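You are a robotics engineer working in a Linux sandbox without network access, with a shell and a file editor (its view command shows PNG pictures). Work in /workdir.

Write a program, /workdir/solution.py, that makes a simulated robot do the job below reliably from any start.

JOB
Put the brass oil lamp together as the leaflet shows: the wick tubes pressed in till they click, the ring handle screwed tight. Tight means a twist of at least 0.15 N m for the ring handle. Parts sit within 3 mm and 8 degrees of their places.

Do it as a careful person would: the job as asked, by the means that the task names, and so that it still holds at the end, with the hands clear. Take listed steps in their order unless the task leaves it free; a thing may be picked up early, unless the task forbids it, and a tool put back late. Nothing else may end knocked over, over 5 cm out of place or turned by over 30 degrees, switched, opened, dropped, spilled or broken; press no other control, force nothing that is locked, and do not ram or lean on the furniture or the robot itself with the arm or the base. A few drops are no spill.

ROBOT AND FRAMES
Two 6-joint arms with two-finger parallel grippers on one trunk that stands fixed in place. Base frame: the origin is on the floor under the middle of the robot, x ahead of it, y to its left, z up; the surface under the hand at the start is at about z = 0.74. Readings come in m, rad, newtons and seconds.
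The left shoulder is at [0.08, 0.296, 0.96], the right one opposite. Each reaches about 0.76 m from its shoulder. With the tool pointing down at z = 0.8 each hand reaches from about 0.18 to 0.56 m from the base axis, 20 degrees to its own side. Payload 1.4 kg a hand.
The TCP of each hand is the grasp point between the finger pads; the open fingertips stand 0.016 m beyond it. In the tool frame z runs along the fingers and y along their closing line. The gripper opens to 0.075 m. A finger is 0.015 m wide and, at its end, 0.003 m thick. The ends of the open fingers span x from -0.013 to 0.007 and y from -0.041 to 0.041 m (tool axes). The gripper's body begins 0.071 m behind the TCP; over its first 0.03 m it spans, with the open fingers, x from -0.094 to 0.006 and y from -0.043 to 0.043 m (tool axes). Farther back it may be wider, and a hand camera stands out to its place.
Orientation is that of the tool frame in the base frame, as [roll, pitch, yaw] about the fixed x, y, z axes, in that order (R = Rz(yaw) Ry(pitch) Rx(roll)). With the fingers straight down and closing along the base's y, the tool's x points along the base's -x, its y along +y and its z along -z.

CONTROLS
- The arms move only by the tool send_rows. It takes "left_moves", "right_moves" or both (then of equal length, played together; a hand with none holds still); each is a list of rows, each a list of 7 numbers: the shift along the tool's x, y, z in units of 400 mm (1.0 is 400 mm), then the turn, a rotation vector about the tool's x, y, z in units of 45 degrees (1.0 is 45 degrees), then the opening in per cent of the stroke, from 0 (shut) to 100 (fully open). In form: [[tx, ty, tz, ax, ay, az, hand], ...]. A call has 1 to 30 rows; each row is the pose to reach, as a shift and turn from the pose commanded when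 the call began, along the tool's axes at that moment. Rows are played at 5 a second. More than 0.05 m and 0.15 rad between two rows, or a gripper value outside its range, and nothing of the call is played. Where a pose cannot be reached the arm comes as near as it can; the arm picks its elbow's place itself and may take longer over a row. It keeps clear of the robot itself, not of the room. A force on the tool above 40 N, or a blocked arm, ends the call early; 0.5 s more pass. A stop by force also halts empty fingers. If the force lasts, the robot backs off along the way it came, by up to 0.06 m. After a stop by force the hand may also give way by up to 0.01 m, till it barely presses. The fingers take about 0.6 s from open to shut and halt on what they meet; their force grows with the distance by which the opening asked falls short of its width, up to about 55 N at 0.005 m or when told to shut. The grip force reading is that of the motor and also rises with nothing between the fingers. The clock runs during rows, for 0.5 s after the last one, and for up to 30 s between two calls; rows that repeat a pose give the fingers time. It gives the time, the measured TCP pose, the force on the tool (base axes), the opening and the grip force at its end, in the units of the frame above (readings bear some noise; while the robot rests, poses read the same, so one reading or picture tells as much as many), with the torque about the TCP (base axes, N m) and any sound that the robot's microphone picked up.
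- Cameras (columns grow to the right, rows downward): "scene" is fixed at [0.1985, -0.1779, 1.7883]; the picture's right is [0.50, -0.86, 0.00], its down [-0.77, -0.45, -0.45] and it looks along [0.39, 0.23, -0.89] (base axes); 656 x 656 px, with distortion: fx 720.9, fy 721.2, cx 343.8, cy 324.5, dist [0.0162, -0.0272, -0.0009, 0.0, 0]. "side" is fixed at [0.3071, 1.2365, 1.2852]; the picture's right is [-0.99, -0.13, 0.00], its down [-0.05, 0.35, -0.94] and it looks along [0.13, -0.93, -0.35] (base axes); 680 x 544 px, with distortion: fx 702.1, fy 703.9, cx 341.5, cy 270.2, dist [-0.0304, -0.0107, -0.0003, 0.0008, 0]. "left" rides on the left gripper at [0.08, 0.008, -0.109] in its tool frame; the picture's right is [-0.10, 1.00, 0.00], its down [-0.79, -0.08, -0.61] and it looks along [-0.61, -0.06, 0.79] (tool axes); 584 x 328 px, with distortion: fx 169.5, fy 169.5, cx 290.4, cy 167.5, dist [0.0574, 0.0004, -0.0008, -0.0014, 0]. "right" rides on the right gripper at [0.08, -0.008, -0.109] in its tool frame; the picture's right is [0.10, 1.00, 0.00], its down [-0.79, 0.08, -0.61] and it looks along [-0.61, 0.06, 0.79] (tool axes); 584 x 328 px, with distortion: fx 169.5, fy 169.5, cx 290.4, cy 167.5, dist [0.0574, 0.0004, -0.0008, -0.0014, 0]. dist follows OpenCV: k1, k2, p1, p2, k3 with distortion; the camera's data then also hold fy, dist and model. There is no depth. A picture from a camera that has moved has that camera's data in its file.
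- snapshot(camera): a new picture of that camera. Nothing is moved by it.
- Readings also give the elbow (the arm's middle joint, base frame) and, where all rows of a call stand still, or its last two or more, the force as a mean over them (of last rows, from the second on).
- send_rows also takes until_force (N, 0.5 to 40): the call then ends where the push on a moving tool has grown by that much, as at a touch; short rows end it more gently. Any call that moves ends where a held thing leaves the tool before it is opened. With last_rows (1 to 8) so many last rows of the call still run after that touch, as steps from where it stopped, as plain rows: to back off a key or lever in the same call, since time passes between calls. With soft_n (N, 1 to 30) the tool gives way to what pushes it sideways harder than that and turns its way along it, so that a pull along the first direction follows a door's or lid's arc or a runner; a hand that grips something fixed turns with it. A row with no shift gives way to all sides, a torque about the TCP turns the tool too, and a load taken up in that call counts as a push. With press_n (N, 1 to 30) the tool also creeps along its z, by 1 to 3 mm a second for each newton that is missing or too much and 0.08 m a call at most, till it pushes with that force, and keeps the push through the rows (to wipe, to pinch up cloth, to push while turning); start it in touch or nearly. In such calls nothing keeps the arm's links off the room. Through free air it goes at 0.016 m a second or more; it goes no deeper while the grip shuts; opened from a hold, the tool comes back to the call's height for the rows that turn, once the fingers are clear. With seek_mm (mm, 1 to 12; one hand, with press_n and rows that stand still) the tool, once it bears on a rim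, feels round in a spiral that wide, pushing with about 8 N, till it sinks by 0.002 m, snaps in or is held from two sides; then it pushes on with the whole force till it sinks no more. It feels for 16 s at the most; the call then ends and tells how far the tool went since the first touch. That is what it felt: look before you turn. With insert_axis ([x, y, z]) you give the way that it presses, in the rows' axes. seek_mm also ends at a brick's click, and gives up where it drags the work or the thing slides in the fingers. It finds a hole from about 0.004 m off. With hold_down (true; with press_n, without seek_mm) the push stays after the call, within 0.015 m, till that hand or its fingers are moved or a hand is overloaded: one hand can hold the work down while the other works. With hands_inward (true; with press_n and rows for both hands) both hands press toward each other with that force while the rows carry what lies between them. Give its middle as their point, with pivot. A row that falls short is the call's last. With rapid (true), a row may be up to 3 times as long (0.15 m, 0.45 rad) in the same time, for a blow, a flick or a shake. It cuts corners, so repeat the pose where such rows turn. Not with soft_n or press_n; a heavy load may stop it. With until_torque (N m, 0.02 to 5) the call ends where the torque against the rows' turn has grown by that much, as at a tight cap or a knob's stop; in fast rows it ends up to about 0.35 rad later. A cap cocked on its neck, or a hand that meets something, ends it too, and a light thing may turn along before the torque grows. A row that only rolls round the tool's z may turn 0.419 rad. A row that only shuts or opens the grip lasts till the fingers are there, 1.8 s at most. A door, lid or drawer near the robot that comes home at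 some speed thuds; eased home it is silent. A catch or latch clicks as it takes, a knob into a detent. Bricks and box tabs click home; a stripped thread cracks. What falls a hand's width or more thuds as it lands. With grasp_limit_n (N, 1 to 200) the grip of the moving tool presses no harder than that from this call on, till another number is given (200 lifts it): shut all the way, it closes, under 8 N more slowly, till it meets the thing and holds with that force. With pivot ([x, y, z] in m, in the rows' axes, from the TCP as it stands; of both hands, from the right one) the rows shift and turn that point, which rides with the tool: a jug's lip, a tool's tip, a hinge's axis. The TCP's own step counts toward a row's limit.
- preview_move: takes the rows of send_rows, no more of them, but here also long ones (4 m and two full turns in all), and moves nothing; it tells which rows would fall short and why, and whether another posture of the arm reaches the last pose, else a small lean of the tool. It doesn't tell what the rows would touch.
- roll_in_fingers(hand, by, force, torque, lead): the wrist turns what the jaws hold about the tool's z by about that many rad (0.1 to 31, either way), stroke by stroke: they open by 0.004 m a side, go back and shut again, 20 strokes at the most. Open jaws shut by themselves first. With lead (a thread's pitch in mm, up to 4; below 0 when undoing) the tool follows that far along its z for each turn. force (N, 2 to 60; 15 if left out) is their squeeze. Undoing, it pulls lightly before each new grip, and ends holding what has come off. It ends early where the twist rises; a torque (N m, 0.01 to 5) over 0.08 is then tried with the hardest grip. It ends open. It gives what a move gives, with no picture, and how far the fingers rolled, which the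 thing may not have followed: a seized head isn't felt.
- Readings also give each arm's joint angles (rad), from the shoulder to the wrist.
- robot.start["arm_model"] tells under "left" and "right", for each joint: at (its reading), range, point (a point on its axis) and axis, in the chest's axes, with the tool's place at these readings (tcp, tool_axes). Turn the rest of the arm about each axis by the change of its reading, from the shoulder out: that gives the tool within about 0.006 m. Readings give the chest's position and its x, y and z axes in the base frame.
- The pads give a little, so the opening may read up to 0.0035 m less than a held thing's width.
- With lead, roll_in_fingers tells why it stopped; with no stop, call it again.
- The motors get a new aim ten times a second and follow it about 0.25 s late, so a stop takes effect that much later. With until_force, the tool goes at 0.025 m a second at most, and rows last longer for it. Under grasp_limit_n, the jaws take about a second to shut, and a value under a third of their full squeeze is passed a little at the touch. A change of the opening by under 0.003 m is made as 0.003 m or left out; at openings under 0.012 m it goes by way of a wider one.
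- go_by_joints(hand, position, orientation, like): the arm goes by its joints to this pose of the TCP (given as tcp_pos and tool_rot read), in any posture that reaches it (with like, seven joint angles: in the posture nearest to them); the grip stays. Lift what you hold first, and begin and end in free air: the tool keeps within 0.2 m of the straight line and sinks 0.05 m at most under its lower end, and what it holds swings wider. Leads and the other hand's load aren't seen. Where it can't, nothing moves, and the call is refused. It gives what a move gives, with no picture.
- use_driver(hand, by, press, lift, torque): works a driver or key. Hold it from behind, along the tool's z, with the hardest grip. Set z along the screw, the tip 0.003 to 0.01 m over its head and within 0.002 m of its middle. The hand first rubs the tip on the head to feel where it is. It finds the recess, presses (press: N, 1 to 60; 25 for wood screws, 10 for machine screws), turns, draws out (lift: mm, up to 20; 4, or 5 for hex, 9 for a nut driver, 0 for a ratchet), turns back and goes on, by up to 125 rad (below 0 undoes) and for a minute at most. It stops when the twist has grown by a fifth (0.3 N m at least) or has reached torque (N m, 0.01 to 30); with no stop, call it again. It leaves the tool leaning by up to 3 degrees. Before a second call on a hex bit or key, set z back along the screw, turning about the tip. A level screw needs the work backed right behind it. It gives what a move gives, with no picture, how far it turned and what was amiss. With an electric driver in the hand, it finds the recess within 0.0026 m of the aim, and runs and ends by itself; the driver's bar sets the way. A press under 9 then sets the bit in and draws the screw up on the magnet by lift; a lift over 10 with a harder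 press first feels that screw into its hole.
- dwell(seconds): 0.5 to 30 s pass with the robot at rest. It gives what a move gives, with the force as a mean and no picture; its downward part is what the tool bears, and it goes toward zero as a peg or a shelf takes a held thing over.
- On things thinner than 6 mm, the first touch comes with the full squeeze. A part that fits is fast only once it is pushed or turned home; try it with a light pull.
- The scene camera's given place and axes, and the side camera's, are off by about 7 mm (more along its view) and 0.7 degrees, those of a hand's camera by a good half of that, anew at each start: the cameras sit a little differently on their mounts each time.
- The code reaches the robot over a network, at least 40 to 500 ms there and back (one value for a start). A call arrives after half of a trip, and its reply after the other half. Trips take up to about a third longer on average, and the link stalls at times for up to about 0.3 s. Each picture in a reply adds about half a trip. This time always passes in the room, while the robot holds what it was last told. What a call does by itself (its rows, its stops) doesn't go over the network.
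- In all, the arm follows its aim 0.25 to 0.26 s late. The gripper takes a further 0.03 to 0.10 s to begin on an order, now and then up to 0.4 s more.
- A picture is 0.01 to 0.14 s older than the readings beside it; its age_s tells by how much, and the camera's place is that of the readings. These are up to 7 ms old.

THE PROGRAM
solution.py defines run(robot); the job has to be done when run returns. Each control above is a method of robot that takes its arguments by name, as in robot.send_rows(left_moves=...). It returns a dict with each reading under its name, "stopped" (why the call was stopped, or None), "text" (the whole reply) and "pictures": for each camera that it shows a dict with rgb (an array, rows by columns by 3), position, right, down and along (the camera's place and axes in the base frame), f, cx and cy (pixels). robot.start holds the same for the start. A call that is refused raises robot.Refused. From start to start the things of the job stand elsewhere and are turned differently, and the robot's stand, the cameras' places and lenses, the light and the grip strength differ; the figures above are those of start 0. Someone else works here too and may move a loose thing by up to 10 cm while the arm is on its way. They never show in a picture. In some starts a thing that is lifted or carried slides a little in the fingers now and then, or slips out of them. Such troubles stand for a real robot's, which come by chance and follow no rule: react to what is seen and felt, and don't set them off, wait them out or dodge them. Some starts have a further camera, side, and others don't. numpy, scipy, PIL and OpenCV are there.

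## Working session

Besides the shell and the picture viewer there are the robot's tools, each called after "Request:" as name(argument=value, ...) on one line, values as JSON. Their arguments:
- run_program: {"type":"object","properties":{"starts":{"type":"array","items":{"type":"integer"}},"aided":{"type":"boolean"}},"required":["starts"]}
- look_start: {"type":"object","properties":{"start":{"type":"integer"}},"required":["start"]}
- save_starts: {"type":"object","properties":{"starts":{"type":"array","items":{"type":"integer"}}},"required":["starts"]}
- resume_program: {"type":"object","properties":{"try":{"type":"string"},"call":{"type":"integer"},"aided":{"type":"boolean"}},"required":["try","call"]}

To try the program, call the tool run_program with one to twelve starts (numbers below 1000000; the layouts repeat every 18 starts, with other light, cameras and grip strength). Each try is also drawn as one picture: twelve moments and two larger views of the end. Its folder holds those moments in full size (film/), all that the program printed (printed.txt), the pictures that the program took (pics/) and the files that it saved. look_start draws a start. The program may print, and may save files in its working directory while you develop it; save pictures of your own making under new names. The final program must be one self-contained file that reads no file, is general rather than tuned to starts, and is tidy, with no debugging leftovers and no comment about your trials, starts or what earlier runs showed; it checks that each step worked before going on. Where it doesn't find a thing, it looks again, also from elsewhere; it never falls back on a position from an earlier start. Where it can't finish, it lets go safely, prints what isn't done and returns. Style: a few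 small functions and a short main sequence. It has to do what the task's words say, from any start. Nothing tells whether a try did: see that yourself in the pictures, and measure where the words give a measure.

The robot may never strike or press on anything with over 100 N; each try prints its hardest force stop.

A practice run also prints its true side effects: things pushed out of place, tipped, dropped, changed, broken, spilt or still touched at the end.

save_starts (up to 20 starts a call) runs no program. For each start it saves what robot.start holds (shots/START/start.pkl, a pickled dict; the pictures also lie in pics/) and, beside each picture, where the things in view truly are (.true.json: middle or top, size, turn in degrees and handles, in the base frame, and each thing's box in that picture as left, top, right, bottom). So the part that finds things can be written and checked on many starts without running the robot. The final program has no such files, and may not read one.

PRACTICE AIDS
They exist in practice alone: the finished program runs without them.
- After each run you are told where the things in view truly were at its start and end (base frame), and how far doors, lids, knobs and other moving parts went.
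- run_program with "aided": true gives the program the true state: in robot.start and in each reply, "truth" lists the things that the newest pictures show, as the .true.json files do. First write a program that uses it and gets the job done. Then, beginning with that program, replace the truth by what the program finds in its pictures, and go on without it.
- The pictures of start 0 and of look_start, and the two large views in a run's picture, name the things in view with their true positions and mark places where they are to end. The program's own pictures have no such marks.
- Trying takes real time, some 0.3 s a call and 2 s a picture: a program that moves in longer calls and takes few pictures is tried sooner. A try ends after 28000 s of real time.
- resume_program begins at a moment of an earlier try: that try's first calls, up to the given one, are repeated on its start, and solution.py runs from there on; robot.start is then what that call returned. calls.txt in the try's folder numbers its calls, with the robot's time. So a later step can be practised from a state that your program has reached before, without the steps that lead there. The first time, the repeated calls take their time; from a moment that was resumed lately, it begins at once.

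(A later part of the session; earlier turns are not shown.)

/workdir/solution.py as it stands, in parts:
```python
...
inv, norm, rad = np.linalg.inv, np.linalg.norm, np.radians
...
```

Request:
run_program(starts=[300,301,302,303,304,305,306,307,308,309,310,311])

```text
start 300: the program ran to its end; ended at 795 s after 430 calls; force stops 0; side effects: none; picture: runs/041_start300/film.png
truly, at the start (base frame, m): lamp foot middle [0.604, 0.036, 0.837], turned -159.0 degrees; lamp stem middle [0.502, 0.168, 0.775], turned -15.0 degrees; oil font middle [0.356, 0.244, 0.768], turned 11.0 degrees; font cover middle [0.615, 0.163, 0.753], turned -177.0 degrees; wick tube middle [0.367, 0.064, 0.749], turned 120.0 degrees; wick tube middle [0.439, 0.031, 0.749], turned -66.0 degrees; wick tube middle [0.473, -0.261, 0.749], turned -37.0 degrees; ring handle middle [0.472, -0.127, 0.758], turned -101.0 degrees; parts board middle [0.531, -0.136, 0.753], turned -88.0 degrees
truly, at the end (base frame, m): lamp foot middle [0.326, -0.062, 0.837], turned 166.0 degrees; lamp stem middle [0.325, -0.062, 0.81], turned -45.0 degrees; oil font middle [0.311, -0.063, 0.873], turned -90.0 degrees; font cover middle [0.326, -0.062, 0.913], turned 143.0 degrees; wick tube middle [0.357, -0.114, 0.899], turned -108.0 degrees; wick tube middle [0.356, -0.01, 0.899], turned 154.0 degrees; wick tube middle [0.266, -0.063, 0.899], turned -77.0 degrees; ring handle middle [0.326, -0.062, 0.959], turned 15.0 degrees
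The lamp is put together.

start 301: the program ran to its end; ended at 962 s after 493 calls; force stops 0; side effects: none; picture: runs/041_start301/film.png
truly, at the start (base frame, m): lamp foot middle [0.482, 0.005, 0.837], turned 96.0 degrees; lamp stem middle [0.563, 0.179, 0.775], turned -162.0 degrees; oil font middle [0.43, 0.323, 0.768], turned -148.0 degrees; font cover middle [0.453, 0.151, 0.753], turned -64.0 degrees; wick tube middle [0.6, -0.125, 0.749], turned -155.0 degrees; wick tube middle [0.326, 0.041, 0.749], turned -169.0 degrees; wick tube middle [0.312, -0.046, 0.749], turned -48.0 degrees; ring handle middle [0.413, -0.306, 0.748], turned 102.0 degrees; parts board middle [0.46, -0.165, 0.753], turned -90.0 degrees
truly, at the end (base frame, m): lamp foot middle [0.322, -0.102, 0.837], turned 68.0 degrees; lamp stem middle [0.322, -0.102, 0.81], turned 36.0 degrees; oil font middle [0.336, -0.095, 0.873], turned 118.0 degrees; font cover middle [0.323, -0.102, 0.913], turned 52.0 degrees; wick tube middle [0.376, -0.074, 0.899], turned -63.0 degrees; wick tube middle [0.272, -0.071, 0.899], turned 75.0 degrees; wick tube middle [0.321, -0.162, 0.899], turned -89.0 degrees; ring handle middle [0.322, -0.102, 0.959], turned 123.0 degrees; parts board middle [0.46, -0.165, 0.753], turned -90.0 degrees
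the cover slipped out of the hand
The lamp is put together.

start 302: the program ran to its end; ended at 1053 s after 557 calls; force stops 0; side effects: none; picture: runs/041_start302/film.png
truly, at the start (base frame, m): lamp foot middle [0.607, -0.133, 0.837], turned -85.0 degrees; lamp stem middle [0.468, -0.215, 0.775], turned 47.0 degrees; oil font middle [0.496, 0.108, 0.768], turned -155.0 degrees; font cover middle [0.438, -0.083, 0.753], turned 146.0 degrees; wick tube middle [0.552, -0.298, 0.749], turned 118.0 degrees; wick tube middle [0.334, -0.204, 0.749], turned 158.0 degrees; wick tube middle [0.436, -0.168, 0.749], turned -138.0 degrees; ring handle middle [0.308, -0.375, 0.762], turned -106.0 degrees; parts board middle [0.302, -0.323, 0.753], turned -137.0 degrees
truly, at the end (base frame, m): lamp foot middle [0.336, 0.018, 0.837], turned -53.0 degrees; lamp stem middle [0.335, 0.017, 0.81], turned -56.0 degrees; oil font middle [0.335, 0.032, 0.873], turned -179.0 degrees; font cover middle [0.335, 0.017, 0.913], turned 148.0 degrees; wick tube middle [0.388, -0.012, 0.899], turned -73.0 degrees; wick tube middle [0.284, -0.014, 0.899], turned -61.0 degrees; wick tube middle [0.334, 0.077, 0.899], turned 171.0 degrees; ring handle middle [0.336, 0.018, 0.959], turned 51.0 degrees; parts board middle [0.303, -0.317, 0.753], turned -136.0 degrees
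no hold brings the ring to its place
The lamp is put together.

start 303: the program ran to its end; ended at 787 s after 435 calls; force stops 0; side effects: none; picture: runs/041_start303/film.png
truly, at the start (base frame, m): lamp foot middle [0.492, 0.116, 0.837], turned 15.0 degrees; lamp stem middle [0.546, -0.012, 0.775], turned 19.0 degrees; oil font middle [0.451, 0.417, 0.768], turned 57.0 degrees; font cover middle [0.508, 0.254, 0.753], turned 96.0 degrees; wick tube middle [0.394, 0.154, 0.749], turned -91.0 degrees; wick tube middle [0.335, 0.112, 0.749], turned 120.0 degrees; wick tube middle [0.607, -0.133, 0.749], turned 147.0 degrees; ring handle middle [0.342, -0.204, 0.748], turned -171.0 degrees; parts board middle [0.406, -0.109, 0.753], turned -107.0 degrees; leaflet middle [0.733, 0.204, 0.873], turned -86.0 degrees
truly, at the end (base frame, m): lamp foot middle [0.291, -0.029, 0.837], turned -24.0 degrees; lamp stem middle [0.291, -0.03, 0.81], turned -9.0 degrees; oil font middle [0.283, -0.042, 0.873], turned -31.0 degrees; font cover middle [0.291, -0.03, 0.913], turned 109.0 degrees; wick tube middle [0.26, -0.081, 0.899], turned -60.0 degrees; wick tube middle [0.261, 0.023, 0.899], turned 62.0 degrees; wick tube middle [0.351, -0.03, 0.899], turned -70.0 degrees; ring handle middle [0.291, -0.029, 0.959], turned -77.0 degrees; parts board middle [0.406, -0.109, 0.753], turned -107.0 degrees
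The lamp is put together.

start 304: the program ran to its end; ended at 976 s after 464 calls; force stops 0; side effects: none; picture: runs/041_start304/film.png
truly, at the start (base frame, m): lamp foot middle [0.691, -0.226, 0.837], turned -98.0 degrees; lamp stem middle [0.467, -0.047, 0.775], turned 58.0 degrees; oil font middle [0.593, 0.15, 0.768], turned -39.0 degrees; font cover middle [0.53, -0.257, 0.753], turned 75.0 degrees; wick tube middle [0.453, -0.189, 0.749], turned -117.0 degrees; wick tube middle [0.512, -0.172, 0.749], turned -3.0 degrees; wick tube middle [0.413, -0.1, 0.749], turned -177.0 degrees; ring handle middle [0.511, -0.482, 0.748], turned 46.0 degrees; parts board middle [0.613, -0.419, 0.753], turned -104.0 degrees
truly, at the end (base frame, m): lamp foot middle [0.328, 0.011, 0.837], turned -24.0 degrees; lamp stem middle [0.328, 0.011, 0.81], turned 55.0 degrees; oil font middle [0.313, 0.007, 0.873], turned -78.0 degrees; font cover middle [0.328, 0.011, 0.913], turned 152.0 degrees; wick tube middle [0.368, -0.034, 0.899], turned -65.0 degrees; wick tube middle [0.347, 0.068, 0.899], turned -175.0 degrees; wick tube middle [0.269, -0.002, 0.899], turned -64.0 degrees; ring handle middle [0.328, 0.011, 0.959], turned -59.0 degrees; parts board middle [0.613, -0.419, 0.753], turned -104.0 degrees
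the font is not where it should be
The lamp is put together.

start 305: the program ran to its end; ended at 1063 s after 455 calls; force stops 0; side effects: none; picture: runs/041_start305/film.png
truly, at the start (base frame, m): lamp foot middle [0.557, -0.002, 0.837], turned 92.0 degrees; lamp stem middle [0.394, -0.121, 0.775], turned 62.0 degrees; oil font middle [0.441, 0.198, 0.768], turned -120.0 degrees; font cover middle [0.339, -0.402, 0.753], turned -124.0 degrees; wick tube middle [0.441, -0.047, 0.749], turned 136.0 degrees; wick tube middle [0.446, -0.185, 0.749], turned 106.0 degrees; wick tube middle [0.568, -0.293, 0.749], turned -108.0 degrees; ring handle middle [0.578, -0.18, 0.748], turned 144.0 degrees; parts board middle [0.46, -0.365, 0.753], turned -90.0 degrees
truly, at the end (base frame, m): lamp foot middle [0.315, 0.02, 0.837], turned 44.0 degrees; lamp stem middle [0.315, 0.02, 0.81], turned -62.0 degrees; oil font middle [0.301, 0.024, 0.873], turned -107.0 degrees; font cover middle [0.315, 0.02, 0.913], turned -77.0 degrees; wick tube middle [0.359, 0.061, 0.899], turned -45.0 degrees; wick tube middle [0.329, -0.039, 0.899], turned -58.0 degrees; wick tube middle [0.258, 0.037, 0.899], turned 43.0 degrees; ring handle middle [0.315, 0.02, 0.959], turned 70.0 degrees; parts board middle [0.46, -0.365, 0.753], turned -90.0 degrees
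The lamp is put together.

start 306: the program ran to its end; ended at 910 s after 460 calls; force stops 0; side effects: none; picture: runs/041_start306/film.png
truly, at the start (base frame, m): lamp foot middle [0.352, 0.259, 0.837], turned -109.0 degrees; lamp stem middle [0.57, 0.231, 0.775], turned 56.0 degrees; oil font middle [0.558, 0.369, 0.768], turned 93.0 degrees; font cover middle [0.554, 0.088, 0.753], turned 105.0 degrees; wick tube middle [0.654, -0.034, 0.749], turned 53.0 degrees; wick tube middle [0.491, 0.151, 0.749], turned -164.0 degrees; wick tube middle [0.455, -0.15, 0.749], turned -99.0 degrees; ring handle middle [0.603, -0.353, 0.756], turned -51.0 degrees
truly, at the end (base frame, m): lamp foot middle [0.332, 0.014, 0.837], turned -150.0 degrees; lamp stem middle [0.332, 0.013, 0.81], turned 29.0 degrees; oil font middle [0.337, -0.001, 0.873], turned 17.0 degrees; font cover middle [0.332, 0.013, 0.913], turned 81.0 degrees; wick tube middle [0.374, 0.057, 0.899], turned 130.0 degrees; wick tube middle [0.274, 0.027, 0.899], turned 62.0 degrees; wick tube middle [0.35, -0.044, 0.899], turned -75.0 degrees; ring handle middle [0.332, 0.014, 0.959], turned 26.0 degrees
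The lamp is put together.

start 307: the program ran to its end; ended at 890 s after 403 calls; force stops 0; side effects: none; picture: runs/041_start307/film.png
truly, at the start (base frame, m): lamp foot middle [0.458, 0.081, 0.837], turned -80.0 degrees; lamp stem middle [0.596, 0.273, 0.775], turned 33.0 degrees; oil font middle [0.397, 0.262, 0.768], turned 129.0 degrees; font cover middle [0.427, -0.355, 0.753], turned 78.0 degrees; wick tube middle [0.543, 0.018, 0.749], turned -91.0 degrees; wick tube middle [0.586, 0.061, 0.749], turned -60.0 degrees; wick tube middle [0.362, -0.148, 0.749], turned -141.0 degrees; ring handle middle [0.457, -0.139, 0.748], turned -133.0 degrees; parts board middle [0.541, -0.172, 0.753], turned -104.0 degrees
truly, at the end (base frame, m): lamp foot middle [0.327, 0.029, 0.837], turned -91.0 degrees; lamp stem middle [0.328, 0.029, 0.81], turned -23.0 degrees; oil font middle [0.341, 0.031, 0.873], turned 99.0 degrees; font cover middle [0.327, 0.029, 0.913], turned 173.0 degrees; wick tube middle [0.386, 0.038, 0.899], turned -55.0 degrees; wick tube middle [0.289, 0.076, 0.899], turned 72.0 degrees; wick tube middle [0.305, -0.027, 0.899], turned -57.0 degrees; ring handle middle [0.327, 0.029, 0.959], turned -62.0 degrees
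The lamp is put together.

start 308: the program ran to its end; ended at 926 s after 436 calls; force stops 0; side effects: none; picture: runs/041_start308/film.png
truly, at the start (base frame, m): lamp foot middle [0.493, -0.064, 0.837], turned 8.0 degrees; lamp stem middle [0.447, 0.246, 0.775], turned 118.0 degrees; oil font middle [0.526, 0.102, 0.768], turned 172.0 degrees; font cover middle [0.298, -0.244, 0.753], turned 54.0 degrees; wick tube middle [0.337, -0.097, 0.749], turned 60.0 degrees; wick tube middle [0.573, -0.207, 0.749], turned 137.0 degrees; wick tube middle [0.599, -0.284, 0.749], turned 112.0 degrees; ring handle middle [0.38, -0.394, 0.748], turned 27.0 degrees; parts board middle [0.46, -0.315, 0.753], turned -90.0 degrees
truly, at the end (base frame, m): lamp foot middle [0.333, 0.045, 0.837], turned 38.0 degrees; lamp stem middle [0.333, 0.045, 0.81], turned 62.0 degrees; oil font middle [0.34, 0.057, 0.873], turned 148.0 degrees; font cover middle [0.333, 0.045, 0.913], turned 17.0 degrees; wick tube middle [0.364, 0.095, 0.899], turned 24.0 degrees; wick tube middle [0.361, -0.009, 0.899], turned -79.0 degrees; wick tube middle [0.273, 0.046, 0.899], turned -79.0 degrees; ring handle middle [0.333, 0.045, 0.959], turned 80.0 degrees; parts board middle [0.46, -0.315, 0.753], turned -90.0 degrees
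The lamp is put together.

start 309: the program ran to its end; ended at 930 s after 441 calls; force stops 0; side effects: none; picture: runs/041_start309/film.png
truly, at the start (base frame, m): lamp foot middle [0.479, 0.104, 0.837], turned -94.0 degrees; lamp stem middle [0.628, 0.003, 0.775], turned 159.0 degrees; oil font middle [0.441, 0.309, 0.768], turned 53.0 degrees; font cover middle [0.415, -0.035, 0.753], turned -94.0 degrees; wick tube middle [0.522, -0.267, 0.749], turned 18.0 degrees; wick tube middle [0.619, 0.11, 0.749], turned -40.0 degrees; wick tube middle [0.339, -0.062, 0.749], turned 176.0 degrees; ring handle middle [0.563, -0.093, 0.766], turned -106.0 degrees; parts board middle [0.556, -0.121, 0.753], turned -88.0 degrees
truly, at the end (base frame, m): lamp foot middle [0.322, 0.077, 0.837], turned -98.0 degrees; lamp stem middle [0.321, 0.077, 0.81], turned -160.0 degrees; oil font middle [0.324, 0.062, 0.873], turned 9.0 degrees; font cover middle [0.321, 0.077, 0.913], turned -66.0 degrees; wick tube middle [0.368, 0.115, 0.899], turned -88.0 degrees; wick tube middle [0.265, 0.098, 0.899], turned 82.0 degrees; wick tube middle [0.331, 0.018, 0.899], turned -57.0 degrees; ring handle middle [0.322, 0.077, 0.959], turned 172.0 degrees
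The lamp is put together.

start 310: the program ran to its end; ended at 908 s after 479 calls; force stops 0; side effects: none; picture: runs/041_start310/film.png
truly, at the start (base frame, m): lamp foot middle [0.533, 0.132, 0.837], turned -102.0 degrees; lamp stem middle [0.487, 0.029, 0.775], turned -24.0 degrees; oil font middle [0.422, 0.326, 0.768], turned 57.0 degrees; font cover middle [0.331, -0.24, 0.753], turned -154.0 degrees; wick tube middle [0.384, -0.026, 0.749], turned -28.0 degrees; wick tube middle [0.57, 0.002, 0.749], turned -113.0 degrees; wick tube middle [0.329, 0.112, 0.749], turned 143.0 degrees; ring handle middle [0.504, -0.113, 0.754], turned -48.0 degrees; parts board middle [0.539, -0.2, 0.753], turned -97.0 degrees
truly, at the end (base frame, m): lamp foot middle [0.27, -0.05, 0.837], turned -140.0 degrees; lamp stem middle [0.269, -0.05, 0.81], turned 143.0 degrees; oil font middle [0.28, -0.061, 0.873], turned 45.0 degrees; font cover middle [0.269, -0.05, 0.913], turned -45.0 degrees; wick tube middle [0.211, -0.065, 0.899], turned -50.0 degrees; wick tube middle [0.311, -0.093, 0.899], turned -76.0 degrees; wick tube middle [0.285, 0.008, 0.899], turned 65.0 degrees; ring handle middle [0.27, -0.05, 0.959], turned 27.0 degrees; parts board middle [0.539, -0.201, 0.753], turned -97.0 degrees
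the font slipped out of the hand
no clear way for the right arm
The lamp is put together.

start 311: the program ran to its end; ended at 1028 s after 566 calls; force stops 0; side effects: none; picture: runs/041_start311/film.png
truly, at the start (base frame, m): lamp foot middle [0.563, 0.068, 0.837], turned 41.0 degrees; lamp stem middle [0.547, 0.254, 0.775], turned 57.0 degrees; oil font middle [0.348, 0.277, 0.768], turned -158.0 degrees; font cover middle [0.554, -0.271, 0.753], turned -57.0 degrees; wick tube middle [0.469, 0.2, 0.749], turned -108.0 degrees; wick tube middle [0.39, 0.12, 0.749], turned -34.0 degrees; wick tube middle [0.434, 0.054, 0.749], turned 22.0 degrees; ring handle middle [0.6, -0.198, 0.755], turned -62.0 degrees; parts board middle [0.524, -0.147, 0.753], turned -64.0 degrees
truly, at the end (base frame, m): lamp foot middle [0.294, 0.003, 0.837], turned -4.0 degrees; lamp stem middle [0.294, 0.003, 0.81], turned 134.0 degrees; oil font middle [0.309, 0.008, 0.873], turned 110.0 degrees; font cover middle [0.295, 0.003, 0.913], turned -1.0 degrees; wick tube middle [0.248, 0.041, 0.899], turned 69.0 degrees; wick tube middle [0.351, 0.024, 0.899], turned 95.0 degrees; wick tube middle [0.285, -0.056, 0.899], turned -56.0 degrees; ring handle middle [0.294, 0.003, 0.959], turned 128.0 degrees
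the stem slipped out of the hand
the tube 1 does not go on
The lamp is put together.
```

View /workdir/runs/041_start311/film.png

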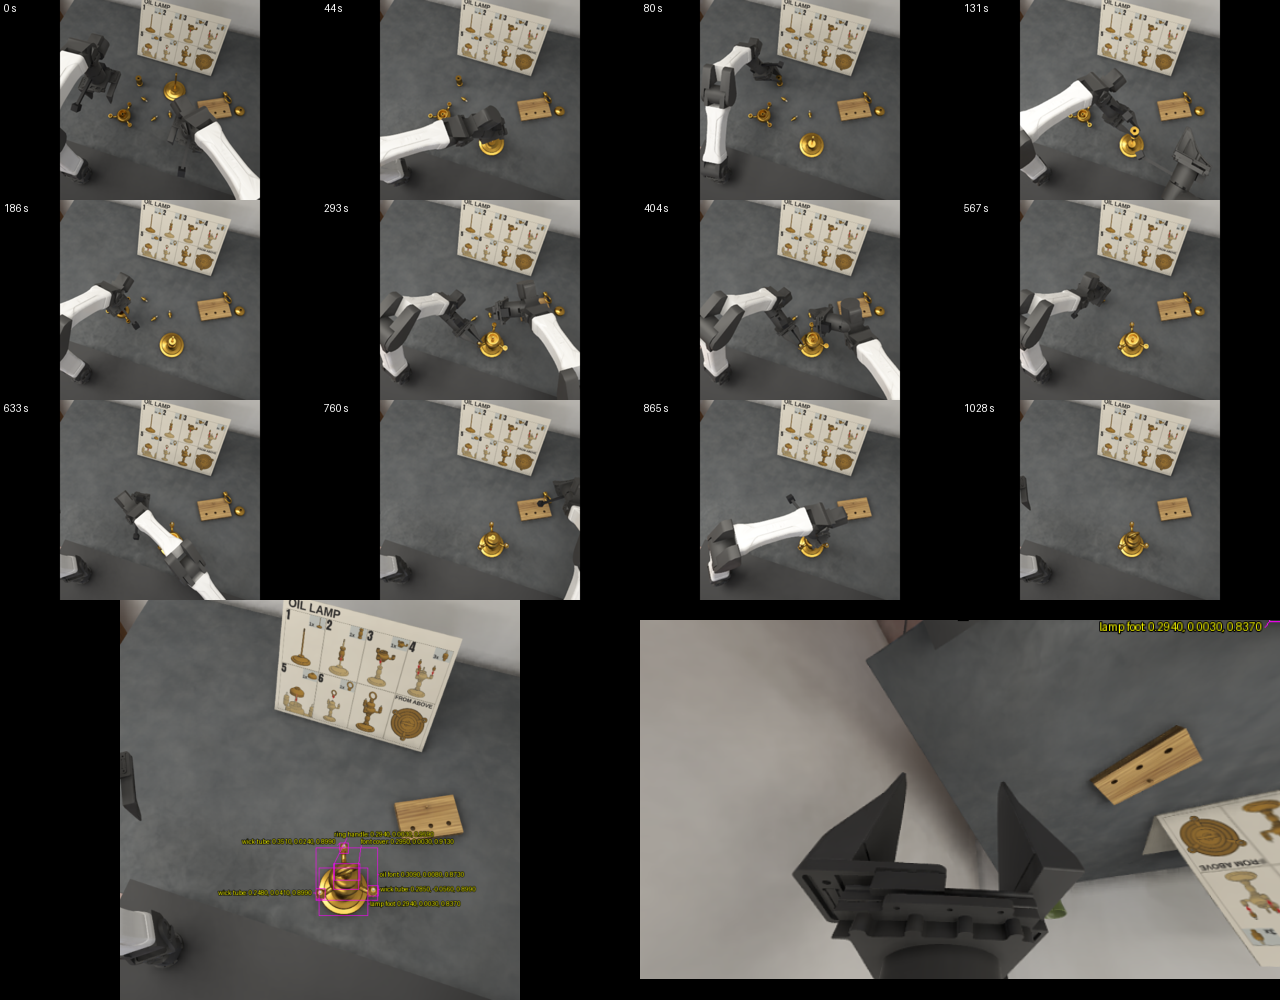

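```bash
cd /workdir
cmp solution.py tmp/solution_041.py && cmp solution.py runs/041_start311/solution.py && echo "solution.py is the tried file"
grep -nE "#DEV|open\(|truth|pickle|json|traceback|trace\b|start [0-9]|run 0|trial" solution.py; grep -n "print(" solution.py; sed -n 1,25p solution.py
python - <<'E'
import numpy as np
# true end middles of run 041: foot, stem, font, cover, 3 tubes, ring (x, y in mm)
R={300:[(326,-62),(325,-62),(311,-63),(326,-62),(357,-114),(356,-10),(266,-63),(326,-62)],
301:[(322,-102),(322,-102),(336,-95),(323,-102),(376,-74),(272,-71),(321,-162),(322,-102)],
302:[(336,18),(335,17),(335,32),(335,17),(388,-12),(284,-14),(334,77),(336,18)],
303:[(291,-29),(291,-30),(283,-42),(291,-30),(260,-81),(261,23),(351,-30),(291,-29)],
304:[(328,11),(328,11),(313,7),(328,11),(368,-34),(347,68),(269,-2),(328,11)],
305:[(315,20),(315,20),(301,24),(315,20),(359,61),(329,-39),(258,37),(315,20)],
306:[(332,14),(332,13),(337,-1),(332,13),(374,57),(274,27),(350,-44),(332,14)],
307:[(327,29),(328,29),(341,31),(327,29),(386,38),(289,76),(305,-27),(327,29)],
308:[(333,45),(333,45),(340,57),(333,45),(364,95),(361,-9),(273,46),(333,45)],
309:[(322,77),(321,77),(324,62),(321,77),(368,115),(265,98),(331,18),(322,77)],
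310:[(270,-50),(269,-50),(280,-61),(269,-50),(211,-65),(311,-93),(285,8),(270,-50)],
311:[(294,3),(294,3),(309,8),(295,3),(248,41),(351,24),(285,-56),(294,3)]}
d=np.array([np.linalg.norm(np.array(v[1:])-v[0],axis=1) for v in R.values()])-[0,15,0,60,60,60,0]
print('worst offset from the rod axis (mm): stem font cover tubes ring',abs(d).max(0).round(1))
E
```

```text
solution.py is the tried file
895:    """A way bent by trial so that a load, which is at place(posture), keeps low and over the middle of the table."""
899:        trials = now + straighten * ((before + after) / 2 - now) + 0.15 * scatter * RNG.normal(size=(60, 6))
900:        ways = np.r_[np.linspace(before, trials, 3, False), np.linspace(trials, after, 4)]
903:        q = trials[(cost + 0.03 * turns ** 2).sum(0).argmin()]
1647:            print(trouble)
1660:    print("Not done: " + ", ".join(undone) if undone else "The lamp is put together.")
"""Put the brass oil lamp together: foot, stem, font, three wick tubes, cover, ring handle.

Outlines of the parts and fingers are matched to the pictures, and a Kalman filter turns the matches
into the places of the parts and the errors of the arms and cameras. Lengths are in metres and
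angles in radians, except in the shape tables, which are in millimetres.
"""
from collections import Counter, namedtuple
from itertools import product

import cv2
import numpy as np
from scipy.spatial.transform import Rotation

TABLE = 0.74
SIDE = {"left": 1, "right": -1}
PARTNER = {"left": "right", "right": "left"}
RNG = np.random.default_rng(0)
inv, norm, rad = np.linalg.inv, np.linalg.norm, np.radians


class Trouble(Exception):
    """A step did not work."""


# ---------------------------------------------------------------- poses and arm kinematics
worst offset from the rod axis (mm): stem font cover tubes ring [1.4 1.1 1.4 1.2 1.2 1.  0. ]
```

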